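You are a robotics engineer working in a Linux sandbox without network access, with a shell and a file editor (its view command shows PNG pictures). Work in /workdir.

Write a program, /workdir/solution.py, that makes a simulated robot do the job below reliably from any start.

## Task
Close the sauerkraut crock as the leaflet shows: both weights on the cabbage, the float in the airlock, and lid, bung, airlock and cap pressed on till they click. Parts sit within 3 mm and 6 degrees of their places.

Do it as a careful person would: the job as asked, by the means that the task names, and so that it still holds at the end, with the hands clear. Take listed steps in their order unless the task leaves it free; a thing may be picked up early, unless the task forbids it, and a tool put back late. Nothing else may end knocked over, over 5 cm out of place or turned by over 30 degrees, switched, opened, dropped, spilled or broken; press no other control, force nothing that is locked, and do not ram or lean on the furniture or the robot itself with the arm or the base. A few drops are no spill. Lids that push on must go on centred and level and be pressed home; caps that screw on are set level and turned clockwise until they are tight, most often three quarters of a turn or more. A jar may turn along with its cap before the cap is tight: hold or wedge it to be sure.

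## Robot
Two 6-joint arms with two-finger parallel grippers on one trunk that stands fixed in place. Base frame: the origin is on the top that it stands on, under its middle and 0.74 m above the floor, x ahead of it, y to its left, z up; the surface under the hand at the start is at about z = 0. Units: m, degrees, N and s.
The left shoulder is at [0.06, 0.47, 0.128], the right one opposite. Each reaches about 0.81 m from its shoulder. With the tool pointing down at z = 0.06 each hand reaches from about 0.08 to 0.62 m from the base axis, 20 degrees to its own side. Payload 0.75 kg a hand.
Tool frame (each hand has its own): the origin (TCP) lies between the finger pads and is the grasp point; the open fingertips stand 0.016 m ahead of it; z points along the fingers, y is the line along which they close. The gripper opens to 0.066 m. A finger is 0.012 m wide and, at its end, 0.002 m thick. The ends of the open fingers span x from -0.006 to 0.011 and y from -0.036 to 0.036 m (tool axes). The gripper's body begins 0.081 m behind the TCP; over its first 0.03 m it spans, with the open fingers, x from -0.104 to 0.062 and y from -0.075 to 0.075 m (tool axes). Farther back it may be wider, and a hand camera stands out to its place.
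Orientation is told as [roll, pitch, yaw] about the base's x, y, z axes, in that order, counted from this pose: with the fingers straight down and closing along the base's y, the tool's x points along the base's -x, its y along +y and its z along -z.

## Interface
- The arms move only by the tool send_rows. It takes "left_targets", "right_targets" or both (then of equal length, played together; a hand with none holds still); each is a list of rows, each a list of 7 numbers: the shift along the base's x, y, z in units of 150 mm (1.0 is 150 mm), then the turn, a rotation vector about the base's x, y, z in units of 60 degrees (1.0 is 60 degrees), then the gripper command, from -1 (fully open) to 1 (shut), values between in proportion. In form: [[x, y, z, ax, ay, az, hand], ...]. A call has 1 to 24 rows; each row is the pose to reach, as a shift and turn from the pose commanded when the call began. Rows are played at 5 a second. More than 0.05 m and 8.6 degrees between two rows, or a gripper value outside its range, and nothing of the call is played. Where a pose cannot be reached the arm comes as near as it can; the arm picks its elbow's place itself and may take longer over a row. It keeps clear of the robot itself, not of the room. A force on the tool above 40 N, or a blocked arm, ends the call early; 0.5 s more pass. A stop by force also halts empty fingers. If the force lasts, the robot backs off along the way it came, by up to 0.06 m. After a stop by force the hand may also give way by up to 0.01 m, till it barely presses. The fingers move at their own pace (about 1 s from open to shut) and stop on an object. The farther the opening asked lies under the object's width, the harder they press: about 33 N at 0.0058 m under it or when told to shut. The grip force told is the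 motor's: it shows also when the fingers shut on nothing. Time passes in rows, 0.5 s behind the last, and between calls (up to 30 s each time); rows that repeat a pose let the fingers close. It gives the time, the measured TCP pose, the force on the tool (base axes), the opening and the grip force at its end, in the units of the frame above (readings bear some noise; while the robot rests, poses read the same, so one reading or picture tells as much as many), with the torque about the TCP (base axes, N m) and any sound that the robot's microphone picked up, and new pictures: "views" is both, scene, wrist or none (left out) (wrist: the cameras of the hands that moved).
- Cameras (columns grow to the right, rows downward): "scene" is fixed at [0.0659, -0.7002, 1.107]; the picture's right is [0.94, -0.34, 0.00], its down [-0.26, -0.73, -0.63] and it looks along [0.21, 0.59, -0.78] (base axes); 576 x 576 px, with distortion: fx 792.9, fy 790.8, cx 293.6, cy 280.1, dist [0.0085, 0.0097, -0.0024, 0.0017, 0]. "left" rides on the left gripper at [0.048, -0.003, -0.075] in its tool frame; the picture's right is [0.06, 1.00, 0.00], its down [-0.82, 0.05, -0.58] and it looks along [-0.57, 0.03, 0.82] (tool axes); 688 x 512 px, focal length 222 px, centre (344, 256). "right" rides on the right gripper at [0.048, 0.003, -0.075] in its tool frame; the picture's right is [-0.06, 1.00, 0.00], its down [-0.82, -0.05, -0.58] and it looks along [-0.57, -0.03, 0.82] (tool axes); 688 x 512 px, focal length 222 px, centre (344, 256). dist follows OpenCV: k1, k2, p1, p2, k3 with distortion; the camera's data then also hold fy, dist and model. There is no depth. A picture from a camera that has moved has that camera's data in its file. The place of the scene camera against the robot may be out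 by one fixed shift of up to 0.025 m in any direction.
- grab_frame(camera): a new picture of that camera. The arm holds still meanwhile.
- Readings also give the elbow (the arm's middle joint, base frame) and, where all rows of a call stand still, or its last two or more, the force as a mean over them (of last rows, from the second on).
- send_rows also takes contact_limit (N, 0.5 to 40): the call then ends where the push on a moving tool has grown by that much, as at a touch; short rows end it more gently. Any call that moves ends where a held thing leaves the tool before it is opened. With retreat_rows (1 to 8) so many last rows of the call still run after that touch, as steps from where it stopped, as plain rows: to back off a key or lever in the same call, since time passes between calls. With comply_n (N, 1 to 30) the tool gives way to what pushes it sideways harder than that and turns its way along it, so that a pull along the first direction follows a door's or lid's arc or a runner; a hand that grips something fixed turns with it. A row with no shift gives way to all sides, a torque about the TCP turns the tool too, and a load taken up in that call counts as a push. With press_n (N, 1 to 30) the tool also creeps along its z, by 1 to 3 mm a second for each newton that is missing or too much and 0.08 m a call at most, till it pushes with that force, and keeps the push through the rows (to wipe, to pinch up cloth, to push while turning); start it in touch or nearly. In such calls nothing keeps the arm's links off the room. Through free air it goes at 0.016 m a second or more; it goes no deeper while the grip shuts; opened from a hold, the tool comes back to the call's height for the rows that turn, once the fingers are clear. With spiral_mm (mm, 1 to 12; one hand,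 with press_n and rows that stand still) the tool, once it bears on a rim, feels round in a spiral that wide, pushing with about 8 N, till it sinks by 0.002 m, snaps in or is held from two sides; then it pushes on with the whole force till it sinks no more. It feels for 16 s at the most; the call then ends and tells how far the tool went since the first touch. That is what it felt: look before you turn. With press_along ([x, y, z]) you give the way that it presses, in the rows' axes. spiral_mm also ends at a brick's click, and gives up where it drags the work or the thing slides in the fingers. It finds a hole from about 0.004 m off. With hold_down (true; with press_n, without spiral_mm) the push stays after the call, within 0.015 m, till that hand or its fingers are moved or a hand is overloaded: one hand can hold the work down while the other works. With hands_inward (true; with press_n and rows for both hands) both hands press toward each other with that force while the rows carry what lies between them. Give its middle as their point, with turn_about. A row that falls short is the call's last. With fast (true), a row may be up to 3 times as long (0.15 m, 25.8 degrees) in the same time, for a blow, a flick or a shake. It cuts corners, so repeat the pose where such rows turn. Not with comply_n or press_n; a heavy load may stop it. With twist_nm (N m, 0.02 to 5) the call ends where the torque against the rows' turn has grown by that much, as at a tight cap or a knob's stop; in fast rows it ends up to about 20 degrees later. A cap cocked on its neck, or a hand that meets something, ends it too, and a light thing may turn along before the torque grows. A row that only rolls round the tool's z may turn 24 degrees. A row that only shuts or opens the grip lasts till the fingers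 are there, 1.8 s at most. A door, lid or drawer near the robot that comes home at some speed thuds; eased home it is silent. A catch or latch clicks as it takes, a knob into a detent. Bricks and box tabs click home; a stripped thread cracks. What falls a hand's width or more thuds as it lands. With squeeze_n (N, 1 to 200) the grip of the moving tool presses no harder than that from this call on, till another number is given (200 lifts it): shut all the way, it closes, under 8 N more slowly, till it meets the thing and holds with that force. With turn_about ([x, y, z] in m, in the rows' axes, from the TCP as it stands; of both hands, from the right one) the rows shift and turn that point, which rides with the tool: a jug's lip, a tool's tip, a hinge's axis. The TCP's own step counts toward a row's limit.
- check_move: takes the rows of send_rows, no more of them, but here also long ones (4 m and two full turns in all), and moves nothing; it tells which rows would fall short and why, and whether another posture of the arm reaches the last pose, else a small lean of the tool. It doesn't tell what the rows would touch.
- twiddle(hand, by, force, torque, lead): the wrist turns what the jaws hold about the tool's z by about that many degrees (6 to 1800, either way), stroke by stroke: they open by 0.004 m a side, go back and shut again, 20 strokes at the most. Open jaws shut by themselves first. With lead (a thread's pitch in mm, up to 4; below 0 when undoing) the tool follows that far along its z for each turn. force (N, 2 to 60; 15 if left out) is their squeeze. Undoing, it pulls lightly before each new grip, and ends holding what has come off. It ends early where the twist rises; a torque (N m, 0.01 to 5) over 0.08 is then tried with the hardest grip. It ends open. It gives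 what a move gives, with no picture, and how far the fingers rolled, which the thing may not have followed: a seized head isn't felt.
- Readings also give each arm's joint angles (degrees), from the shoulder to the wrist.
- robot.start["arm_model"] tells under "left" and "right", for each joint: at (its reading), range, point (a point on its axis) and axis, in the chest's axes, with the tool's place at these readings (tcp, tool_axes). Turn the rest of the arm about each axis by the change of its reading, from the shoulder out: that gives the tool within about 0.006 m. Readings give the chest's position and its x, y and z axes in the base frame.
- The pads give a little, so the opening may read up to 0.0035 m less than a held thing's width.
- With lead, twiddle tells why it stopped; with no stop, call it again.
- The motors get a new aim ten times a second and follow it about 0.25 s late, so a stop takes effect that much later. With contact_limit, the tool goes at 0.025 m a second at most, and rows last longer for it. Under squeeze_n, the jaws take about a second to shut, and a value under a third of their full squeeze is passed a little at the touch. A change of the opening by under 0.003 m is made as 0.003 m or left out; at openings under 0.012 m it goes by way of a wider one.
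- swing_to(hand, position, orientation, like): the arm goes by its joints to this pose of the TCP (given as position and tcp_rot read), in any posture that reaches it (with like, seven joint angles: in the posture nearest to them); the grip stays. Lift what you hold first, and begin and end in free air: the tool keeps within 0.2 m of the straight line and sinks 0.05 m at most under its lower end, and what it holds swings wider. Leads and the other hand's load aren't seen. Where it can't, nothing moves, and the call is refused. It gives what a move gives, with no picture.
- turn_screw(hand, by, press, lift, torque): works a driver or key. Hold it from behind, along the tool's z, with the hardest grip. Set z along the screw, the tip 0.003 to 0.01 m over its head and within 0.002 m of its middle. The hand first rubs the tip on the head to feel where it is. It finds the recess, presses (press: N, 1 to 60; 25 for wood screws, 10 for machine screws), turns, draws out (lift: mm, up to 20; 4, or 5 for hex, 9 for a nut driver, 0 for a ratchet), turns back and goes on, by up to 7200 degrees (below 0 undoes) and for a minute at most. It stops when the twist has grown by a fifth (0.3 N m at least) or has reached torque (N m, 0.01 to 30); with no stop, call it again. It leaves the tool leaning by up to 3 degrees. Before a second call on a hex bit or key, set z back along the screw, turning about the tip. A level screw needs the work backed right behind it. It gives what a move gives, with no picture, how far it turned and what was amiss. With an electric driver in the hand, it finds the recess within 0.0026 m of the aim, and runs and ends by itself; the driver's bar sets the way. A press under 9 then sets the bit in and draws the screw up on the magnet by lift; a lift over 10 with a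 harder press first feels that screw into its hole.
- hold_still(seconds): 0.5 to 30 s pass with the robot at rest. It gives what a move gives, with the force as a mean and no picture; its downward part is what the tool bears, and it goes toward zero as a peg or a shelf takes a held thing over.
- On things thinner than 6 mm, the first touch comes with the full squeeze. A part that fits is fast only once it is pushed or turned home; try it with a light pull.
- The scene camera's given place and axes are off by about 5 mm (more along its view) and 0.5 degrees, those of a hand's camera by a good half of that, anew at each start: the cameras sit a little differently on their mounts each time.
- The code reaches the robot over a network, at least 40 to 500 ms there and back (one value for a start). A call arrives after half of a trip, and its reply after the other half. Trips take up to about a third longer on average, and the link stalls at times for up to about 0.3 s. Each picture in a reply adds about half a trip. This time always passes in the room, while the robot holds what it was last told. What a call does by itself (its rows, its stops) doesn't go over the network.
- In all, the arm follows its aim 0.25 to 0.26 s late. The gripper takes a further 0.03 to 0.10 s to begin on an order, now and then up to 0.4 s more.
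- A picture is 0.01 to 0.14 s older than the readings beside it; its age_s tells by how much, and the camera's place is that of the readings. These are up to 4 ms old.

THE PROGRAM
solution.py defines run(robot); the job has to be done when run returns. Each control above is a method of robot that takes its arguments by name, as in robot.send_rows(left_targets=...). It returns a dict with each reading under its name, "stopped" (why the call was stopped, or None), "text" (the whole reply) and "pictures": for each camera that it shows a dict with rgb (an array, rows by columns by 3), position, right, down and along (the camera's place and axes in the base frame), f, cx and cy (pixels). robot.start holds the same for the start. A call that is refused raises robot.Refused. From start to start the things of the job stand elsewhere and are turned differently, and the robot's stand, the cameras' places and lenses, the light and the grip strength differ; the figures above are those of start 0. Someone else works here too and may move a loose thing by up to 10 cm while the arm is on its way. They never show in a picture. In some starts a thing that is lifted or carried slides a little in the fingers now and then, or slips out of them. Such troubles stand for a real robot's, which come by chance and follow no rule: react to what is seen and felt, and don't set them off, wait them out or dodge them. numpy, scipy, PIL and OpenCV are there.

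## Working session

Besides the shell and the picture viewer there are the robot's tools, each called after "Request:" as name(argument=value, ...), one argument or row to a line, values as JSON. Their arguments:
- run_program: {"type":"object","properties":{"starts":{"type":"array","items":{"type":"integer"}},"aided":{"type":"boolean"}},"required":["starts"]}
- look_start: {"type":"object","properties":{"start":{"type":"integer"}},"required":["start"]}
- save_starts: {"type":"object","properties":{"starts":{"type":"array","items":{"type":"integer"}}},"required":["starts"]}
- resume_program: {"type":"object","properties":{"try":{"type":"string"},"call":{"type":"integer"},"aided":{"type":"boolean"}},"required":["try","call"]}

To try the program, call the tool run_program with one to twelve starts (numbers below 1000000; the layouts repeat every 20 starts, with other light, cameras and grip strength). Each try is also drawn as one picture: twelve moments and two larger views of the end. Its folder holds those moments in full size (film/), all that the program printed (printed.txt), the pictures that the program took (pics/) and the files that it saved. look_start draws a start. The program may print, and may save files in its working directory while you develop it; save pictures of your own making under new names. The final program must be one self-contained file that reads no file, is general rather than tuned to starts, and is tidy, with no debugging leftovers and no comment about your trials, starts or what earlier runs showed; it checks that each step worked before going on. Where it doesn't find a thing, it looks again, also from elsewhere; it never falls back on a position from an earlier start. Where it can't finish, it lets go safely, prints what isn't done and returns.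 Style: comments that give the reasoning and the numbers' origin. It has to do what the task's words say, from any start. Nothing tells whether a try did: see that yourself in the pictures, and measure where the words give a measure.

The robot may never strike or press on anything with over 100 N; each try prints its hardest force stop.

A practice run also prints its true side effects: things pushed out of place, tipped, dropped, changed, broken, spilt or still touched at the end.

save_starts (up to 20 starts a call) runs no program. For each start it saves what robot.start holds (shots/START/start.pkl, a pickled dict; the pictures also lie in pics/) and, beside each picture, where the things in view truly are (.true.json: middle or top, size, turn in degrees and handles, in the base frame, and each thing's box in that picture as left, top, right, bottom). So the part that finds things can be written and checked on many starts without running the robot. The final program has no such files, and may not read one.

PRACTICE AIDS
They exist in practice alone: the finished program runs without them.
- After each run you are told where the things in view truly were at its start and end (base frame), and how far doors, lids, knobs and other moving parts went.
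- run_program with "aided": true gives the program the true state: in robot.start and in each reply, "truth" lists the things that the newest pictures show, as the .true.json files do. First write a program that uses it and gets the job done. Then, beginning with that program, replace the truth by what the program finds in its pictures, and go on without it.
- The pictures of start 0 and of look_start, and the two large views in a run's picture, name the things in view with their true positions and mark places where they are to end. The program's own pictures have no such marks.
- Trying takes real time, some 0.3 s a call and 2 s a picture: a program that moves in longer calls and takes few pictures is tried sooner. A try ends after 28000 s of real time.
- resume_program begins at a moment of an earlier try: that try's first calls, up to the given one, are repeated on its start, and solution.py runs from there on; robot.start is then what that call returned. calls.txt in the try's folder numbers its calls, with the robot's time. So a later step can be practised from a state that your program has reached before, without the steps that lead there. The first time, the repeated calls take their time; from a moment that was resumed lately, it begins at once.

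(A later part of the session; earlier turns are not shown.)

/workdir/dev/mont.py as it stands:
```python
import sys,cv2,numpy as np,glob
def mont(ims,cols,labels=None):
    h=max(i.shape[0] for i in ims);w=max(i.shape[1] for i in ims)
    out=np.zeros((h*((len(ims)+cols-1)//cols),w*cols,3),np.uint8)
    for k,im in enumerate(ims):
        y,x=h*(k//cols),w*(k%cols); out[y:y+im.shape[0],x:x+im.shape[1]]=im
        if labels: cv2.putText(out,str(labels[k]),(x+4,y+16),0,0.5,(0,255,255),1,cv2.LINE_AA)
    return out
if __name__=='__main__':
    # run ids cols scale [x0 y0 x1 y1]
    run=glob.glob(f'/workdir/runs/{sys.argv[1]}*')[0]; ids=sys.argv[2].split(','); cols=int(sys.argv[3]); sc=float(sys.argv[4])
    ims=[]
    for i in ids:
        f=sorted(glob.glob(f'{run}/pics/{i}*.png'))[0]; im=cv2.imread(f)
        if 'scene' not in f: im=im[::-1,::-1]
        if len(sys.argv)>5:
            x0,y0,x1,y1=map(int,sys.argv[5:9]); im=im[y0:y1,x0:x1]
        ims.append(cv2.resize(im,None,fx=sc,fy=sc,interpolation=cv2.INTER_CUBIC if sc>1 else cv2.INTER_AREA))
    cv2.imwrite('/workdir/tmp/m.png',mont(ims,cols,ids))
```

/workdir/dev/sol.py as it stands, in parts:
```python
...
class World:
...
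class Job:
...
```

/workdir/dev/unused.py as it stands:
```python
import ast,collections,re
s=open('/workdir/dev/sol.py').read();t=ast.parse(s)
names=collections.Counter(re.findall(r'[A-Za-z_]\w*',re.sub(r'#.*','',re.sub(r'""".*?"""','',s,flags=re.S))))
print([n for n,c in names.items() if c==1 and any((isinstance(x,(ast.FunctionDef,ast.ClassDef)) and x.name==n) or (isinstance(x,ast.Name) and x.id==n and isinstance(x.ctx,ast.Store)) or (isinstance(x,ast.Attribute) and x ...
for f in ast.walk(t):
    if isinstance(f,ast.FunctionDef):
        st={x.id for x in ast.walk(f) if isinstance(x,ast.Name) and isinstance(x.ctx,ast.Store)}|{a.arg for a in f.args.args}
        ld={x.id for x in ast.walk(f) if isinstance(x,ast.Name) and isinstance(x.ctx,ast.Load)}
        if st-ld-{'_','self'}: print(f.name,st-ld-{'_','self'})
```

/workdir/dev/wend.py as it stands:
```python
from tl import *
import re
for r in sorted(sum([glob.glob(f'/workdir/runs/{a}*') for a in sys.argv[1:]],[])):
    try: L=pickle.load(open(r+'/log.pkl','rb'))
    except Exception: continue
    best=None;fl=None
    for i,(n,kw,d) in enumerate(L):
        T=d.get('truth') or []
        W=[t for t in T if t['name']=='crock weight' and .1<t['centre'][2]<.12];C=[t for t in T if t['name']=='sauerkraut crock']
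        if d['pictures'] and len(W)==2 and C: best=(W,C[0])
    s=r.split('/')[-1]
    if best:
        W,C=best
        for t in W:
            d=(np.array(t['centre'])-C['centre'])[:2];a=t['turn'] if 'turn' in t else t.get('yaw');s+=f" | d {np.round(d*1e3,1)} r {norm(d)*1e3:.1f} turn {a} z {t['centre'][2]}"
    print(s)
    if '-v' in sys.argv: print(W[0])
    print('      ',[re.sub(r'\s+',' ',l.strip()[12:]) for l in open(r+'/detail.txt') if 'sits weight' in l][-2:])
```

```bash
cd /workdir/dev && cat src/60_plan.py; grep -n "^\[44[0-9]\]\|^\[45[0-2]\]" ../runs/036_start474/detail.txt | cut -c1-150; cat x1.py
```

```text
# ---------------------------------------------------------------------------
# Planning: which hand takes a part how, and by which way it gets there.
# ---------------------------------------------------------------------------
# The spot on the pads that bears on a part, and how far the pads' corners reach beyond it.
PAD = FINGER_MIDDLE + Z * 0.012
PAD_AHEAD, PAD_ASIDE = FINGER_TIP - PAD[2], 5.5 * MM
SPINS = turn(2, np.arange(-180, 180, 10) * DEG)
HOVER = 0.05
RELEASE = 0.01  # how much wider than the part the fingers open to let it go
CRACK = 3.2 * MM  # just over the least change of the opening that the gripper makes
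# The mast between the arms, as (x, y, z, radius).
MAST = np.array([(-0.2 * z, 0, z, 0.05) for z in np.arange(0, 0.5, 0.04)])
# The robot refuses to move a hand into a cylinder around each arm's stand; its size is from check_move.
STAND_RADIUS, STAND_HEIGHT = 0.11, 0.085
FINGER_BALLS, HAND_BALLS = 12, len(hand_balls(0))

# A way to hold a part: the width that is gripped, the gap to come with, the squeeze in N, and
# the tool's poses in the part's frame.
Hold = namedtuple("Hold", "width opening squeeze grasps")
Plan = namedtuple("Plan", "cost part arm hold grasp goal")


def spins_of(shape):
    return SPINS if shape.round else np.eye(4)[None]


def across(shape, lowest):
    """Grasps at every lean about the line on which the fingers close, with their tips down to this height."""
    leans = (np.arange(-50, 51, 10) if shape in (WEIGHT, LID) else np.arange(-180, 180, 7.5)) * DEG
    corner = PAD_AHEAD * abs(np.cos(leans)) + PAD_ASIDE * abs(np.sin(leans))
    # Taken from below, a part stands on its top, and the tips have to stay off the table.
    heights = np.minimum(lowest + corner, np.where(abs(leans) > np.pi / 2, shape.height - 3 * MM - corner, np.inf))
    poses = aimed(np.outer(heights, Z) + shape.middle * Y, 0, leans) @ shift(-PAD)
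    if shape.round:
        return poses
    return np.vstack([poses, shift(shape.middle) @ turn(2, np.pi) @ shift(-shape.middle) @ poses])


# The fingertips stay 2 to 3 mm above what lies below them.  The rubber and
# the thin plastic are held lightly, so that they keep their shape.
HOLDS = {shape: Hold(width * MM, opening * MM, squeeze, across(shape, lowest * MM))
         for shape, width, opening, squeeze, lowest in [
             (WEIGHT, 12, 27, FULL_SQUEEZE, 17.5), (LID, 46, 66, FULL_SQUEEZE, 22.5), (BUNG, 36, 60, 9, 18),
             (CUP, 37, 54, 14, 46), (FLOAT, 23, 50, 12, 26), (CAP, 44, 66, 14, 3)]}
# An airlock that lies crosswise at the end of the arm's reach can still be
# fetched by the two ends of its barrel, with the fingertips just short of the stem.
BY_ENDS = Hold(55 * MM, OPEN_GAP, 14,
               shift(BARREL) @ turn(0, [np.pi / 2, -np.pi / 2]) @ shift(-PAD - Z * (7 * MM + PAD_AHEAD)))


class Planner:
    def __init__(self, world, arms):
        self.world, self.arms = world, arms
        self.shunned = []  # tool poses at which something went wrong

    def other(self, arm):
        return self.arms[1 - self.arms.index(arm)]

    def parked(self, arm):
        """Out at the arm's own side, high enough to be over everything, looking across the table."""
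        out = np.sign(SHOULDER[arm.side][1])
        return self.world.joints(arm.side, aimed([0.32, out * 0.45, 0.29], -out * 70 * DEG, 0))[0]

    def room_for(self, points, but=()):
        """Distance from points to the table and to all that stands on it."""
        room = np.minimum(points[..., 2], self.world.room_at(points))
        from_stand = np.minimum(*(norm((points - shoulder)[..., :2], axis=-1) for shoulder in SHOULDER.values()))
        room = np.minimum(room, box_distance(from_stand - STAND_RADIUS, points[..., 2] - STAND_HEIGHT))
        for part in self.world.parts:
            if part not in but:
                room = np.minimum(room, part.shape.distance(carry(inv(part.pose), points)))
        return room

    def clearance(self, arm, q, gap, other_q, but=()):
        """The least room around the arm.  All but the fingers' ends count as 5 mm thicker."""
        centres, radii = self.world.balls(arm.side, q, gap)
        radii = radii + 5 * MM * (np.arange(len(radii)) >= FINGER_BALLS)
        room = np.minimum(centres[..., 1] - self.world.walls[0], self.world.walls[1] - centres[..., 1]) + 5 * MM
        room[..., :HAND_BALLS] = np.minimum(room[..., :HAND_BALLS], self.room_for(centres[..., :HAND_BALLS, :], but))
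        others, sizes = self.world.balls(self.other(arm).side, other_q, OPEN_GAP)
        for *centre, size in np.vstack([np.c_[others, sizes][FINGER_BALLS:], MAST]):
            room = np.minimum(room, norm(centres - centre, axis=-1) - size)
        return (room - radii).min(-1)

    def effort(self, arm, tools, gap, but=()):
        """How awkward it is to come down to these tool poses; infinite where it can't be done."""
        q, span = self.world.joints(arm.side, np.stack([tools, raised(tools, HOVER)]))
        spare = np.minimum(q - Q_LOW, Q_HIGH - q).min((0, -1))
        stretch = FULL_REACH - span.max(0)
        # Jaws that aren't level would meet a lying part one before the other.
        askew, lean = tools[..., 2, 1], lean_of(tools @ TOOL_DOWN)
        # A camera that looks level hardly sees the crock below the load, nor how far off the load is.
        downwards = -(tools @ CAMERA_MOUNT[arm.side])[..., 2, 2]
        possible = (spare > 0) & (stretch > 0.01) & (abs(askew) < 0.36) & (lean < 100 * DEG) & (downwards > -0.1)
        room = np.full(possible.shape, -1.0)
        room[possible] = self.clearance(arm, q[:, possible], gap, self.parked(self.other(arm)), but).min(0)
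        # The forearm's roll is the softest joint, so the tool should lean in the arm's plane.
        cost = (0.02 / np.maximum(stretch, 0.01) + np.exp(-spare / (5 * DEG)) + 3 * np.sin(q[0, ..., 3]) ** 2
                + 0.05 * q[0, ..., 5] ** 2 + lean**2 + 200 * askew**2 + 3 * np.exp(-np.maximum(room, 0) / 0.004)
                + 5 * np.maximum(0.3 - downwards, 0))
        for tool in self.shunned:
            near = norm(tools[..., :3, 3] - tool[:3, 3], axis=-1) < 0.08
            cost = cost + 2 * near * np.exp(-norm(tools[..., :3, :3] - tool[:3, :3], axis=(-2, -1)) ** 2 / 0.4)
        return np.where(room > 0, cost, np.inf)

    def efforts(self, part, pose, hold, gap):
        """The effort for each arm, each turn about a round part's axis and each grasp, with the part at a pose."""
        tools = pose @ spins_of(part.shape)[:, None] @ hold.grasps
        costs = np.array([self.effort(arm, tools, gap, [part]) for arm in self.arms])
        if part.shape is FLOAT:
            # From near its axis the camera would see only its top, and not how it leans.
            off_axis = norm((hold.grasps @ CAMERA_MOUNT["left"])[:, :2, 3], axis=1)
            costs += 2 * np.exp(-(off_axis / 0.03) ** 4)
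        return costs

    def plans(self, part, hold, goals):
        """For each goal, the best plan to take the part there."""
        taking, plans = self.efforts(part, part.pose, hold, hold.opening), []
        for goal in goals:
            costs = taking.min(1) + self.efforts(part, goal, hold, hold.width + RELEASE).min(1)
            arm, grasp = np.unravel_index(costs.argmin(), costs.shape)
            spin = spins_of(part.shape)[taking[arm, :, grasp].argmin()]
            plans.append(Plan(costs.min(), part, self.arms[arm], hold, spin @ hold.grasps[grasp], goal))
        return plans

    def spare_places(self, part):
        """Poses in which the part could be laid on bare table, with room for the fingers around it."""
        spots = TABLE[::7, ::7][self.world.bare[::7, ::7]]
        spots = spots[(spots[:, 0] > 0.15) & (spots[:, 0] < 0.55) & (abs(spots[:, 1]) < 0.45)]
        room = self.world.room_at(spots)
        for other in self.world.parts:
            if other is not part:
                room = np.minimum(room, norm((spots - other.middle)[:, :2], axis=1) - other.shape.radius)
        spots = spots[np.argsort(-room)[:max(3, np.count_nonzero(room > max(part.shape.radius, 0.04) + 0.04))]][:24]
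        # A part that has tipped over may take several moves to right; none of them tips it further.
        usual, *fallen = RESTS[part.shape]
        rests = [usual] + [rest for rest in fallen if lean_of(rest) < lean_of(part.pose) + 45 * DEG]
        return np.array([shift(spot) @ spin @ rest for rest in rests for spot in spots
                         for spin in (SPINS[::4] if lies(rest) or not part.shape.round else SPINS[:1])])

    def relay(self, part, goals):
        """The plan to lay the part where it is best taken anew, for one of the goals; its cost is that of both ways."""
        usual, places, plans = HOLDS[part.shape], self.spare_places(part), []

        def efforts(poses, hold, gap):
            return np.array([self.efforts(part, pose, hold, gap).min(1) for pose in poses])

        stopping = efforts(places, usual, usual.opening)
        onwards = (stopping + efforts(goals, usual, usual.width + RELEASE).min(0)).min((1, 2))
        for hold in [usual, BY_ENDS] if part.shape is CUP and lies(part.pose) else [usual]:
            # The usual hold is the surer one.
            laying = stopping if hold is usual else efforts(places, hold, hold.opening) + 5
            costs = (efforts([part.pose], hold, hold.opening) + laying).min((1, 2)) + onwards
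            plans.append(self.plans(part, hold, [places[costs.argmin()]])[0]._replace(cost=costs.min()))
        return min(plans, key=lambda plan: plan.cost)

    def route(self, arm, end):
        """Joint angles for a way up, across and down: the lowest with room to spare."""
        ends = np.array([arm.q, end])
        tools = self.world.tool(arm.side, ends)
        far = norm(tools[0, :3, 3] - tools[1, :3, 3]) > 0.08
        best = None
        for height in ([] if far else [0.0]) + [0.17, 0.21, 0.25, 0.29, 0.33]:
            tops = shift(np.outer(np.maximum(height - tools[:, 2, 3], 0), Z)) @ tools
            path = [ends[0], *np.clip(self.world.joints(arm.side, tops)[0], Q_LOW, Q_HIGH), ends[1]]
            q = arm.off_walls(densely(path, 2 * DEG))
            room = self.clearance(arm, q, arm.gap, self.other(arm).q)
            along = self.world.tool(arm.side, q)
            if arm.load:
                outline = carry(along @ arm.in_hand, np.vstack(arm.load.shape.pieces)[::3])
                room = np.minimum(room, self.room_for(outline).min(-1))
            # Near its ends the way can't have more room than they have.
            gone = norm(along[:, None, :3, 3] - tools[:, :3, 3], axis=-1)
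            shortfall = (np.minimum(0.04 if arm.load else 0.03, (room[[0, -1]] + 0.25 * gone).min(1)) - room).max()
            if best is None or shortfall < best[0] - 2 * MM:
                best = shortfall, room.min(), path
            if shortfall < 3 * MM:
                break
        return best[2][1:]
183:[442] t920 look r gap 66.1 | cap err[-7.7  2.6  0.3] tilt 0.5/0 sup 1.0
184:[444] t922 look r gap 66.1 | cap err[-7.7  2.6  0.3] tilt 0.5/0 sup 0.99
186:[452] t934 look r gap 43.0 | held cap err[-7.6  2.5  0.9] tilt 0.6/0 sup 0.95 slid [ 0.1  0.  -0.1]mm [-0. -0. -0.]deg
import pickle,sys,glob,numpy as np
# when did any non-part thing move
for f in sorted(glob.glob(f'/workdir/runs/{sys.argv[1]}*/log.pkl')):
    try: L=pickle.load(open(f,'rb'))
    except Exception as e: print(f,e);continue
    last={}
    for i,(n,kw,d) in enumerate(L):
        if not d['pictures']: continue
        for t in d.get('truth') or []:
            if t['name'] in('crock weight','crock lid','rubber bung','airlock cup','airlock float','airlock cap') or 'centre' not in t: continue
            c=np.array(t['centre']);k=t['name']
            prev=last.setdefault(k,[])
            near=[p for p in prev if np.linalg.norm(p[1]-c)<0.03]
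            if near:
                p=near[0]
                if np.linalg.norm(p[1]-c)>0.0015: print(f.split('/')[-2],k,'moved between calls',p[0],i,p[1],c,t.get('turn'),p[2])
                p[0]=i;p[1]=c;p[2]=t.get('turn')
            else: prev.append([i,c,t.get('turn')])
```

```bash
cd /workdir/dev && cat > w_unsure.py <<'E'
_cal=World.calibrated
_N=Counter()
_lr=Job.look_round
def lr(self,arm):
    _N[arm.side]+=1;return _lr(self,arm)
Job.look_round=lr
World.calibrated=lambda s,side: _cal(s,side) and _N[side]>1
E
cat build.sh; ./build.sh w_log.py w_unsure.py
```

```text
#!/bin/bash
cd /workdir/dev; cat src/*.py > sol.py
if [ "$1" = final ]; then cp sol.py ../solution.py; elif [ -n "$1" ]; then cat sol.py "$@" > ../solution.py; fi
```

Request:
run_program(
  starts=[474,468],
  aided=true,
)

```text
start 474: the program ran to its end; ended at 734 s after 367 calls; force stops 0; side effects: none; picture: runs/037_start474/film.png
truly, at the start (base frame, m): sauerkraut crock middle [0.182, -0.097, 0.068], turned -19.0 degrees; crock weight middle [0.366, -0.053, 0.016], turned 20.0 degrees; crock weight middle [0.396, 0.081, 0.016], turned -100.0 degrees; airlock float middle [0.092, 0.229, 0.018], turned 139.0 degrees; crock lid middle [0.293, -0.337, 0.018], turned 53.0 degrees; rubber bung middle [0.243, 0.126, 0.013], turned 48.0 degrees; airlock cup middle [0.517, -0.256, 0.019], turned -90.0 degrees; airlock cap middle [0.513, -0.126, 0.008], turned -64.0 degrees
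truly, at the end (base frame, m): sauerkraut crock middle [0.182, -0.097, 0.068], turned -19.0 degrees; crock weight middle [0.152, -0.108, 0.114], turned 110.0 degrees; crock weight middle [0.211, -0.086, 0.114], turned -69.0 degrees; airlock float middle [0.182, -0.097, 0.207], turned 116.0 degrees; crock lid middle [0.182, -0.097, 0.145], turned 93.0 degrees; rubber bung middle [0.182, -0.097, 0.162], turned 35.0 degrees; airlock cup middle [0.182, -0.097, 0.192], turned -104.0 degrees; airlock cap middle [0.182, -0.097, 0.226], turned -24.0 degrees; mason jar middle [0.6, -0.39, 0.063], turned -99.0 degrees; mason jar middle [0.612, -0.5, 0.063], turned -88.0 degrees; canning jar middle [0.6, -0.62, 0.083], turned -77.0 degrees; leaflet middle [0.57, 0.139, 0.133], turned -89.0 degrees
Setback: the left arm was stopped: stopped in row 8 (left hand): the held thing left the tool; the commanded p
The crock is closed.
END MB 254 cpu 68 t 734.4 calls 368

start 468: the program ran to its end; ended at 783 s after 408 calls; force stops 0; side effects: none; picture: runs/037_start468/film.png
truly, at the start (base frame, m): sauerkraut crock middle [0.384, 0.288, 0.068], turned 9.0 degrees; crock weight middle [0.404, 0.476, 0.016], turned -137.0 degrees; crock weight middle [0.422, 0.037, 0.016], turned 179.0 degrees; airlock float middle [0.186, 0.329, 0.018], turned 172.0 degrees; crock lid middle [0.271, -0.227, 0.018], turned 114.0 degrees; rubber bung middle [0.31, 0.11, 0.013], turned 156.0 degrees; airlock cup middle [0.649, -0.094, 0.019], turned -128.0 degrees; airlock cap middle [0.482, -0.25, 0.008], turned -82.0 degrees; leaflet middle [0.661, 0.323, 0.133], turned -92.0 degrees
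truly, at the end (base frame, m): sauerkraut crock middle [0.384, 0.288, 0.068], turned 9.0 degrees; crock lid middle [0.384, 0.288, 0.145], turned 55.0 degrees; rubber bung middle [0.384, 0.288, 0.162], turned -173.0 degrees; airlock cup middle [0.384, 0.288, 0.192], turned 172.0 degrees; airlock cap middle [0.384, 0.288, 0.226], turned 43.0 degrees; leaflet middle [0.661, 0.323, 0.133], turned -92.0 degrees; canning jar middle [0.7, -0.52, 0.083], turned -77.0 degrees
aside airlock
aside cap
The crock is closed.
END MB 239 cpu 75 t 782.6 calls 409
```

```bash
cd /workdir/dev && python w10.py 037; python x1.py 037; grep -h "survey cpu\|dq" ../runs/037*/detail.txt | cut -c1-150; python wend.py 037 | grep start; ./build.sh final; python unused.py; awk 'length>120' sol.py; cmp sol.py ../solution.py && wc -l ../solution.py; grep -n "open(\|pickle\|truth\|start [0-9]\|trial\|print(" ../solution.py
```

```text
037_start468 Fmax 28 
037_start474 Fmax 30 
survey cpu 13 83.0
   left dq [0.71, -0.18, 0.45, -0.83, 0.46, -0.39] sd [0.16, 0.09, 0.14, 0.02, 0.1, 0.4] mount [1.  0.5 0.1]mm [ 0.1 -0.2 -0. ]deg base [0.7 0.5 0.9] 
   right dq [0.14, 0.06, -0.19, 1.0, -0.44, 0.92] sd [0.16, 0.07, 0.1, 0.02, 0.08, 0.4] mount [-0.6  1.  -0.4]mm [-0.2  0.1  0. ]deg base [-0.6 -0.7  
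survey cpu 30 188.3
   left dq [0.74, -0.2, 0.5, -0.85, 0.42, -0.36] sd [0.15, 0.06, 0.09, 0.02, 0.07, 0.4] mount [0.9 0.7 0.2]mm [ 0.1 -0.2 -0. ]deg base [0.9 0.5 1.1] 0
   right dq [0.17, 0.1, -0.18, 0.96, -0.45, 0.97] sd [0.15, 0.05, 0.07, 0.02, 0.06, 0.4] mount [-0.6  1.   0.2]mm [-0.2  0.1 -0. ]deg base [-0.4 -0.6 
survey cpu 15 88.0
   left dq [-0.61, -0.18, 0.09, 3.02, 1.21, 0.99] sd [0.17, 0.1, 0.15, 0.03, 0.1, 0.4] mount [-0.4  0.8 -1.6]mm [0.1 0.1 0. ]deg base [-0.5 -0.4 -0.3]
   right dq [-0.18, 0.19, -0.53, 0.86, 1.38, -2.8] sd [0.16, 0.09, 0.12, 0.02, 0.08, 0.4] mount [ 0.   0.7 -0. ]mm [-0.2 -0.  -0. ]deg base [0.6 0.4 0
survey cpu 32 203.5
   left dq [-0.65, -0.21, 0.11, 3.01, 1.22, 0.98] sd [0.16, 0.07, 0.1, 0.02, 0.07, 0.4] mount [-0.5  0.9 -1.6]mm [0.1 0.1 0. ]deg base [-0.5 -0.8 -1.3
   right dq [-0.17, 0.09, -0.4, 0.88, 1.36, -2.77] sd [0.16, 0.06, 0.08, 0.01, 0.06, 0.4] mount [-0.2  0.9 -0.1]mm [-0.1 -0.  -0. ]deg base [0.7 0.7 0
037_start468 | d [-12. -31.] r 33.2 turn 159.0 z 0.114 | d [10. 30.] r 31.6 turn -20.0 z 0.114
037_start474 | d [-30. -11.] r 32.0 turn 110.0 z 0.114 | d [29. 11.] r 31.0 turn -69.0 z 0.114
['numpy', 'run']
edges {'eye'}
1916 ../solution.py
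1887:                print(f"Setback: {setback}")
1912:        print(f"Not done: {'; '.join(undone)}." if undone else "The crock is closed.")
```

Request:
run_program(
  starts=[500,501,502,503,504,505,506,507,508,509,510,511],
)

```text
start 500: the program ran to its end; ended at 854 s after 533 calls; force stops 0; side effects: none; picture: runs/038_start500/film.png
truly, at the start (base frame, m): sauerkraut crock middle [0.341, 0.085, 0.068], turned 61.0 degrees; crock weight middle [0.341, 0.34, 0.016], turned 21.0 degrees; crock weight middle [0.481, 0.448, 0.016], turned -11.0 degrees; airlock float middle [0.205, 0.469, 0.018], turned -35.0 degrees; crock lid middle [0.29, -0.219, 0.018], turned 116.0 degrees; rubber bung middle [0.361, 0.486, 0.013], turned -116.0 degrees; airlock cup middle [0.5, 0.171, 0.019], turned 73.0 degrees; airlock cap middle [0.568, -0.052, 0.008], turned -35.0 degrees; leaflet middle [0.69, 0.277, 0.133], turned -84.0 degrees
truly, at the end (base frame, m): sauerkraut crock middle [0.341, 0.084, 0.068], turned 61.0 degrees; airlock float middle [0.341, 0.087, 0.207], turned 123.0 degrees; crock lid middle [0.341, 0.084, 0.145], turned -33.0 degrees; rubber bung middle [0.341, 0.084, 0.162], turned -177.0 degrees; airlock cup middle [0.341, 0.084, 0.192], turned 121.0 degrees; airlock cap middle [0.341, 0.084, 0.226], turned 28.0 degrees; canning jar middle [0.7, -0.47, 0.083], turned -77.0 degrees
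Setback: the cap is upside down
Setback: the cap is upside down
The crock is closed.

start 501: the program ran to its end; ended at 599 s after 352 calls; force stops 0; side effects: none; picture: runs/038_start501/film.png
truly, at the start (base frame, m): sauerkraut crock middle [0.27, -0.017, 0.068], turned -96.0 degrees; crock weight middle [0.158, 0.263, 0.016], turned -49.0 degrees; crock weight middle [0.381, 0.202, 0.016], turned -50.0 degrees; airlock float middle [0.467, 0.056, 0.018], turned 6.0 degrees; crock lid middle [0.255, -0.289, 0.018], turned 30.0 degrees; rubber bung middle [0.213, 0.371, 0.013], turned -44.0 degrees; airlock cup middle [0.452, -0.017, 0.019], turned -152.0 degrees; airlock cap middle [0.56, 0.063, 0.008], turned 166.0 degrees; leaflet middle [0.667, 0.36, 0.133], turned -88.0 degrees
truly, at the end (base frame, m): sauerkraut crock middle [0.27, -0.017, 0.068], turned -96.0 degrees; crock lid middle [0.27, -0.017, 0.145], turned 48.0 degrees; rubber bung middle [0.27, -0.017, 0.162], turned 146.0 degrees; airlock cup middle [0.27, -0.017, 0.192], turned -120.0 degrees; airlock cap middle [0.27, -0.017, 0.226], turned 127.0 degrees; leaflet middle [0.667, 0.36, 0.133], turned -88.0 degrees; canning jar middle [0.7, -0.52, 0.083], turned -77.0 degrees
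Setback: the weight isn't where it was
The crock is closed.

start 502: the program ran to its end; ended at 698 s after 354 calls; force stops 0; side effects: none; picture: runs/038_start502/film.png
truly, at the start (base frame, m): sauerkraut crock middle [0.193, 0.019, 0.068], turned 139.0 degrees; crock weight middle [0.434, 0.137, 0.016], turned 179.0 degrees; crock weight middle [0.394, -0.021, 0.016], turned 180.0 degrees; airlock float middle [0.315, 0.347, 0.018], turned -90.0 degrees; crock lid middle [0.31, -0.225, 0.018], turned -150.0 degrees; rubber bung middle [0.388, 0.278, 0.013], turned -162.0 degrees; airlock cup middle [0.569, -0.031, 0.019], turned 68.0 degrees; airlock cap middle [0.527, -0.308, 0.008], turned 157.0 degrees; leaflet middle [0.633, 0.245, 0.133], turned -88.0 degrees
truly, at the end (base frame, m): sauerkraut crock middle [0.193, 0.019, 0.068], turned 139.0 degrees; airlock float middle [0.192, 0.019, 0.207], turned -136.0 degrees; crock lid middle [0.193, 0.019, 0.145], turned -118.0 degrees; rubber bung middle [0.193, 0.019, 0.162], turned 150.0 degrees; airlock cup middle [0.193, 0.019, 0.192], turned -110.0 degrees; airlock cap middle [0.193, 0.019, 0.226], turned -145.0 degrees; leaflet middle [0.633, 0.245, 0.133], turned -88.0 degrees; canning jar middle [0.7, -0.52, 0.083], turned -77.0 degrees
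Setback: the weight isn't where it was
Setback: the right arm was stopped: stopped in row 8 (right hand): the held thing left the tool; the commanded pose is now the measured one
The crock is closed.

start 503: the program ran to its end; ended at 573 s after 334 calls; force stops 0; side effects: none; picture: runs/038_start503/film.png
truly, at the start (base frame, m): sauerkraut crock middle [0.178, 0.088, 0.068], turned 77.0 degrees; crock weight middle [0.26, 0.29, 0.016], turned -89.0 degrees; crock weight middle [0.357, 0.145, 0.016], turned 175.0 degrees; airlock float middle [0.403, 0.334, 0.018], turned 122.0 degrees; crock lid middle [0.243, -0.232, 0.018], turned 137.0 degrees; rubber bung middle [0.34, 0.221, 0.013], turned 10.0 degrees; airlock cup middle [0.608, 0.036, 0.019], turned 151.0 degrees; airlock cap middle [0.508, -0.253, 0.008], turned -171.0 degrees; mason jar middle [0.65, -0.24, 0.063], turned -99.0 degrees; leaflet middle [0.633, 0.354, 0.133], turned -85.0 degrees
truly, at the end (base frame, m): sauerkraut crock middle [0.178, 0.088, 0.068], turned 77.0 degrees; airlock float middle [0.178, 0.088, 0.207], turned 78.0 degrees; crock lid middle [0.178, 0.088, 0.145], turned 148.0 degrees; rubber bung middle [0.178, 0.088, 0.162], turned -19.0 degrees; airlock cup middle [0.178, 0.088, 0.192], turned -156.0 degrees; airlock cap middle [0.178, 0.088, 0.226], turned -122.0 degrees; leaflet middle [0.633, 0.354, 0.133], turned -85.0 degrees; canning jar middle [0.65, -0.47, 0.083], turned -77.0 degrees; mason jar middle [0.662, -0.35, 0.063], turned -88.0 degrees
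The crock is closed.

start 504: the program ran to its end; ended at 589 s after 315 calls; force stops 0; side effects: none; picture: runs/038_start504/film.png
truly, at the start (base frame, m): sauerkraut crock middle [0.33, 0.027, 0.068], turned 93.0 degrees; crock weight middle [0.255, 0.352, 0.016], turned -55.0 degrees; crock weight middle [0.343, 0.228, 0.016], turned -10.0 degrees; airlock float middle [0.476, 0.177, 0.018], turned 129.0 degrees; crock lid middle [0.236, -0.205, 0.018], turned -124.0 degrees; rubber bung middle [0.174, -0.002, 0.013], turned 107.0 degrees; airlock cup middle [0.434, -0.35, 0.019], turned -71.0 degrees; airlock cap middle [0.481, 0.024, 0.008], turned 81.0 degrees; mason jar middle [0.65, -0.34, 0.063], turned -99.0 degrees; leaflet middle [0.635, 0.276, 0.133], turned -91.0 degrees; mason jar middle [0.662, -0.45, 0.063], turned -88.0 degrees
truly, at the end (base frame, m): sauerkraut crock middle [0.33, 0.027, 0.068], turned 93.0 degrees; airlock float middle [0.329, 0.027, 0.207], turned 110.0 degrees; crock lid middle [0.33, 0.027, 0.145], turned -124.0 degrees; rubber bung middle [0.33, 0.027, 0.162], turned 97.0 degrees; airlock cup middle [0.33, 0.027, 0.192], turned -110.0 degrees; airlock cap middle [0.33, 0.027, 0.226], turned 51.0 degrees; canning jar middle [0.65, -0.57, 0.083], turned -77.0 degrees; mason jar middle [0.662, -0.45, 0.063], turned -88.0 degrees; mason jar middle [0.65, -0.34, 0.063], turned -99.0 degrees; leaflet middle [0.635, 0.276, 0.133], turned -91.0 degrees
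The crock is closed.

start 505: the program ran to its end; ended at 555 s after 330 calls; force stops 0; side effects: none; picture: runs/038_start505/film.png
truly, at the start (base frame, m): sauerkraut crock middle [0.214, -0.028, 0.068], turned 102.0 degrees; crock weight middle [0.163, 0.198, 0.016], turned -136.0 degrees; crock weight middle [0.303, 0.23, 0.016], turned 121.0 degrees; airlock float middle [0.412, 0.247, 0.018], turned 37.0 degrees; crock lid middle [0.1, -0.273, 0.018], turned -104.0 degrees; rubber bung middle [0.266, 0.367, 0.013], turned -29.0 degrees; airlock cup middle [0.353, 0.095, 0.019], turned 88.0 degrees; airlock cap middle [0.365, -0.251, 0.008], turned 169.0 degrees; mason jar middle [0.6, -0.29, 0.063], turned -99.0 degrees; leaflet middle [0.585, 0.292, 0.133], turned -84.0 degrees; mason jar middle [0.612, -0.4, 0.063], turned -88.0 degrees
truly, at the end (base frame, m): sauerkraut crock middle [0.214, -0.028, 0.068], turned 102.0 degrees; airlock float middle [0.215, -0.028, 0.207], turned 10.0 degrees; crock lid middle [0.214, -0.028, 0.145], turned -4.0 degrees; rubber bung middle [0.214, -0.028, 0.162], turned -80.0 degrees; airlock cup middle [0.214, -0.028, 0.192], turned 161.0 degrees; airlock cap middle [0.214, -0.028, 0.226], turned -152.0 degrees; canning jar middle [0.6, -0.52, 0.083], turned -77.0 degrees; leaflet middle [0.585, 0.292, 0.133], turned -84.0 degrees; mason jar middle [0.612, -0.4, 0.063], turned -88.0 degrees; mason jar middle [0.6, -0.29, 0.063], turned -99.0 degrees
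Setback: the airlock isn't where it was
The crock is closed.

start 506: the program ran to its end; ended at 561 s after 323 calls; force stops 0; side effects: none; picture: runs/038_start506/film.png
truly, at the start (base frame, m): sauerkraut crock middle [0.197, -0.115, 0.068], turned 8.0 degrees; crock weight middle [0.262, 0.123, 0.016], turned -159.0 degrees; crock weight middle [0.396, 0.298, 0.016], turned 32.0 degrees; airlock float middle [0.216, 0.296, 0.018], turned -71.0 degrees; crock lid middle [0.504, -0.1, 0.018], turned -88.0 degrees; rubber bung middle [0.41, 0.147, 0.013], turned 26.0 degrees; airlock cup middle [0.351, -0.008, 0.019], turned 129.0 degrees; airlock cap middle [0.262, -0.404, 0.008], turned 9.0 degrees; leaflet middle [0.591, 0.225, 0.133], turned -93.0 degrees; mason jar middle [0.6, -0.39, 0.063], turned -99.0 degrees
truly, at the end (base frame, m): sauerkraut crock middle [0.197, -0.115, 0.068], turned 8.0 degrees; airlock float middle [0.198, -0.116, 0.207], turned 128.0 degrees; crock lid middle [0.197, -0.115, 0.145], turned -58.0 degrees; rubber bung middle [0.197, -0.115, 0.162], turned -4.0 degrees; airlock cup middle [0.197, -0.115, 0.192], turned -121.0 degrees; airlock cap middle [0.197, -0.115, 0.226], turned 99.0 degrees; mason jar middle [0.6, -0.39, 0.063], turned -99.0 degrees; mason jar middle [0.612, -0.5, 0.063], turned -88.0 degrees; canning jar middle [0.6, -0.62, 0.083], turned -77.0 degrees; leaflet middle [0.591, 0.225, 0.133], turned -93.0 degrees
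Setback: the weight isn't where it was
The crock is closed.

start 507: the program ran to its end; ended at 561 s after 306 calls; force stops 0; side effects: none; picture: runs/038_start507/film.png
truly, at the start (base frame, m): sauerkraut crock middle [0.25, -0.009, 0.068], turned 88.0 degrees; crock weight middle [0.091, 0.176, 0.016], turned 110.0 degrees; crock weight middle [0.247, 0.158, 0.016], turned -89.0 degrees; airlock float middle [0.313, 0.348, 0.018], turned 78.0 degrees; crock lid middle [0.127, -0.258, 0.018], turned 152.0 degrees; rubber bung middle [0.404, 0.103, 0.013], turned -37.0 degrees; airlock cup middle [0.49, -0.147, 0.019], turned 9.0 degrees; airlock cap middle [0.3, -0.357, 0.008], turned 121.0 degrees; leaflet middle [0.565, 0.197, 0.133], turned -86.0 degrees
truly, at the end (base frame, m): sauerkraut crock middle [0.25, -0.009, 0.068], turned 88.0 degrees; airlock float middle [0.249, -0.009, 0.207], turned 42.0 degrees; crock lid middle [0.25, -0.009, 0.145], turned 154.0 degrees; rubber bung middle [0.25, -0.009, 0.162], turned -55.0 degrees; airlock cup middle [0.25, -0.009, 0.192], turned -120.0 degrees; airlock cap middle [0.25, -0.009, 0.226], turned 171.0 degrees; mason jar middle [0.6, -0.39, 0.063], turned -99.0 degrees; mason jar middle [0.612, -0.5, 0.063], turned -88.0 degrees; canning jar middle [0.6, -0.62, 0.083], turned -77.0 degrees; leaflet middle [0.565, 0.197, 0.133], turned -86.0 degrees
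The crock is closed.

start 508: the program ran to its end; ended at 761 s after 385 calls; force stops 0; side effects: none; picture: runs/038_start508/film.png
truly, at the start (base frame, m): sauerkraut crock middle [0.384, 0.288, 0.068], turned 9.0 degrees; crock weight middle [0.404, 0.476, 0.016], turned -137.0 degrees; crock weight middle [0.422, 0.037, 0.016], turned 179.0 degrees; airlock float middle [0.186, 0.329, 0.018], turned 172.0 degrees; crock lid middle [0.271, -0.227, 0.018], turned 114.0 degrees; rubber bung middle [0.31, 0.11, 0.013], turned 156.0 degrees; airlock cup middle [0.649, -0.094, 0.019], turned -128.0 degrees; airlock cap middle [0.482, -0.25, 0.008], turned -82.0 degrees; leaflet middle [0.661, 0.323, 0.133], turned -92.0 degrees
truly, at the end (base frame, m): sauerkraut crock middle [0.384, 0.288, 0.068], turned 9.0 degrees; crock lid middle [0.384, 0.288, 0.145], turned 54.0 degrees; rubber bung middle [0.384, 0.288, 0.162], turned 176.0 degrees; airlock cup middle [0.384, 0.288, 0.192], turned 171.0 degrees; airlock cap middle [0.384, 0.288, 0.226], turned -21.0 degrees; leaflet middle [0.661, 0.323, 0.133], turned -92.0 degrees; canning jar middle [0.7, -0.52, 0.083], turned -77.0 degrees
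Setback: the float isn't where it was
The crock is closed.

start 509: the program ran to its end; ended at 662 s after 346 calls; force stops 0; side effects: none; picture: runs/038_start509/film.png
truly, at the start (base frame, m): sauerkraut crock middle [0.342, 0.058, 0.068], turned -137.0 degrees; crock weight middle [0.422, 0.485, 0.016], turned 19.0 degrees; crock weight middle [0.433, 0.272, 0.016], turned 138.0 degrees; airlock float middle [0.243, 0.302, 0.018], turned 48.0 degrees; crock lid middle [0.205, -0.252, 0.018], turned -166.0 degrees; rubber bung middle [0.3, 0.303, 0.013], turned 153.0 degrees; airlock cup middle [0.544, -0.005, 0.019], turned 177.0 degrees; airlock cap middle [0.478, -0.235, 0.008], turned -173.0 degrees
truly, at the end (base frame, m): sauerkraut crock middle [0.342, 0.058, 0.068], turned -137.0 degrees; airlock float middle [0.341, 0.059, 0.207], turned 36.0 degrees; crock lid middle [0.342, 0.058, 0.145], turned 42.0 degrees; rubber bung middle [0.342, 0.058, 0.162], turned 125.0 degrees; airlock cup middle [0.342, 0.058, 0.192], turned 159.0 degrees; airlock cap middle [0.342, 0.058, 0.226], turned 105.0 degrees; canning jar middle [0.7, -0.52, 0.083], turned -77.0 degrees; leaflet middle [0.709, 0.335, 0.133], turned -89.0 degrees
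The crock is closed.

start 510: the program ran to its end; ended at 611 s after 311 calls; force stops 0; side effects: none; picture: runs/038_start510/film.png
truly, at the start (base frame, m): sauerkraut crock middle [0.266, 0.075, 0.068], turned 145.0 degrees; crock weight middle [0.175, 0.305, 0.016], turned -144.0 degrees; crock weight middle [0.398, 0.267, 0.016], turned 142.0 degrees; airlock float middle [0.459, 0.384, 0.018], turned -153.0 degrees; crock lid middle [0.223, -0.205, 0.018], turned -164.0 degrees; rubber bung middle [0.395, 0.412, 0.013], turned 153.0 degrees; airlock cup middle [0.504, 0.038, 0.019], turned 60.0 degrees; airlock cap middle [0.474, -0.21, 0.008], turned 110.0 degrees; leaflet middle [0.615, 0.376, 0.133], turned -91.0 degrees
truly, at the end (base frame, m): sauerkraut crock middle [0.266, 0.075, 0.068], turned 145.0 degrees; airlock float middle [0.266, 0.074, 0.207], turned 164.0 degrees; crock lid middle [0.266, 0.075, 0.145], turned -154.0 degrees; rubber bung middle [0.266, 0.075, 0.162], turned 105.0 degrees; airlock cup middle [0.266, 0.075, 0.192], turned -122.0 degrees; airlock cap middle [0.266, 0.075, 0.226], turned 149.0 degrees; leaflet middle [0.615, 0.376, 0.133], turned -91.0 degrees; canning jar middle [0.65, -0.52, 0.083], turned -77.0 degrees; mason jar middle [0.662, -0.4, 0.063], turned -88.0 degrees; mason jar middle [0.65, -0.29, 0.063], turned -99.0 degrees
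The crock is closed.

start 511: the program ran to its end; ended at 607 s after 348 calls; force stops 0; side effects: none; picture: runs/038_start511/film.png
truly, at the start (base frame, m): sauerkraut crock middle [0.31, -0.018, 0.068], turned -110.0 degrees; crock weight middle [0.267, 0.32, 0.016], turned -46.0 degrees; crock weight middle [0.397, 0.183, 0.016], turned 85.0 degrees; airlock float middle [0.546, 0.096, 0.018], turned 75.0 degrees; crock lid middle [0.286, -0.238, 0.018], turned -178.0 degrees; rubber bung middle [0.402, 0.484, 0.013], turned 152.0 degrees; airlock cup middle [0.681, -0.159, 0.019], turned 68.0 degrees; airlock cap middle [0.424, -0.185, 0.008], turned 15.0 degrees
truly, at the end (base frame, m): sauerkraut crock middle [0.31, -0.018, 0.068], turned -110.0 degrees; airlock float middle [0.31, -0.018, 0.207], turned 44.0 degrees; crock lid middle [0.31, -0.018, 0.145], turned -167.0 degrees; rubber bung middle [0.31, -0.018, 0.162], turned 83.0 degrees; airlock cup middle [0.31, -0.018, 0.192], turned -165.0 degrees; airlock cap middle [0.31, -0.018, 0.226], turned 35.0 degrees; leaflet middle [0.684, 0.322, 0.133], turned -89.0 degrees; canning jar middle [0.7, -0.52, 0.083], turned -77.0 degrees
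Setback: the lid isn't where it was
The crock is closed.
```

View /workdir/runs/038_start500/film.png

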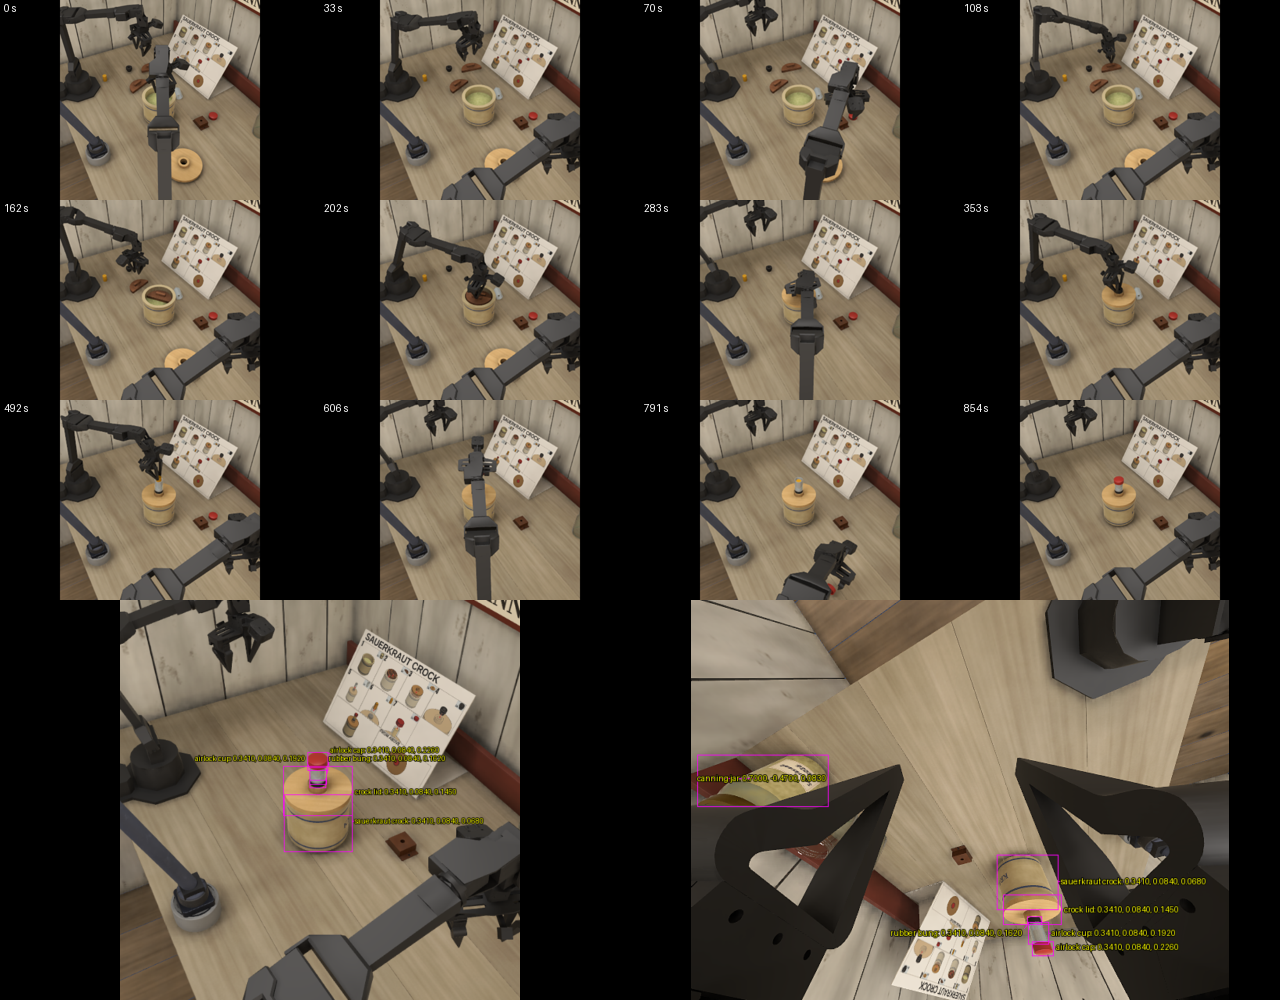

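```bash
cd /workdir/runs/038_start500 && ls; ls pics | wc -l; ls pics | grep png | tail -70 | tr '\n' ' '; cat printed.txt; sed -n 1,5p calls.txt | cut -c1-250; sed -n 290,320p calls.txt | cut -c1-200
```

```text
calls.txt
film
film.png
pics
printed.txt
solution.py
190
106_left.png 110_left.png 119_left.png 138_left.png 143_right.png 145_right.png 155_right.png 157_right.png 161_right.png 163_right.png 169_right.png 189_right.png 195_left.png 197_left.png 203_left.png 206_left.png 209_left.png 216_left.png 237_left.png 241_left.png 244_left.png 251_left.png 253_left.png 258_left.png 265_left.png 283_left.png 288_left.png 290_left.png 303_left.png 305_left.png 310_left.png 317_left.png 329_left.png 334_right.png 336_right.png 343_right.png 345_right.png 348_right.png 357_right.png 367_right.png 377_right.png 386_right.png 397_right.png 405_right.png 415_right.png 423_right.png 426_right.png 436_right.png 439_right.png 441_right.png 448_right.png 450_right.png 455_right.png 461_right.png 470_right.png 480_right.png 490_right.png 500_right.png 510_right.png 520_right.png 527_right.png 531_right.png 541_right.png 544_right.png 546_right.png 553_right.png 555_right.png 558_right.png 564_right.png 582_right.png Setback: the cap is upside down
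Setback: the cap is upside down
The crock is closed.
1 4.5 s send_rows
2 9.1 s send_rows
3 13.3 s send_rows
4 13.4 s grab_frame
5 18.9 s send_rows
290 501.4 s send_rows
291 505.4 s send_rows
292 510.8 s send_rows
293 511.6 s send_rows
294 511.7 s grab_frame
295 513.3 s send_rows
296 513.4 s grab_frame
297 514.8 s send_rows
298 516.0 s send_rows
299 517.2 s send_rows
300 518.4 s send_rows
301 521.4 s send_rows
302 521.5 s grab_frame
303 524.2 s send_rows
304 524.4 s grab_frame
305 530.0 s send_rows
306 531.4 s send_rows
307 531.5 s grab_frame
308 533.2 s send_rows
309 534.4 s send_rows
310 535.6 s send_rows
311 536.9 s send_rows
312 538.1 s send_rows
313 539.3 s send_rows
314 540.5 s send_rows
315 541.7 s send_rows
316 541.8 s grab_frame
317 543.6 s send_rows
318 544.9 s send_rows
319 546.1 s send_rows
320 547.3 s send_rows
```

```bash
cd /workdir/dev && cat > y5.py <<'E'
import sys,cv2,glob,numpy as np
from mont import mont
d=glob.glob(f'/workdir/runs/{sys.argv[1]}*')[0];ids=sys.argv[2].split(',');sc=float(sys.argv[4]);ims=[]
for i in ids:
    im=cv2.imread(glob.glob(f'{d}/pics/{int(i):03d}_*.png')[0])[::-1,::-1]
    if len(sys.argv)>5: x0,y0,x1,y1=map(int,sys.argv[5:9]);im=im[y0:y1,x0:x1]
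    ims.append(cv2.resize(im,None,fx=sc,fy=sc,interpolation=cv2.INTER_CUBIC))
cv2.imwrite('/workdir/tmp/m.png',mont(ims,int(sys.argv[3]),ids))
E
python y5.py 038_start500 334,336,343,345,348,357,367,377,423,448,450,455,546,553,555,558 4 1.4 220 180 470 400
```

```text
(no output)
```

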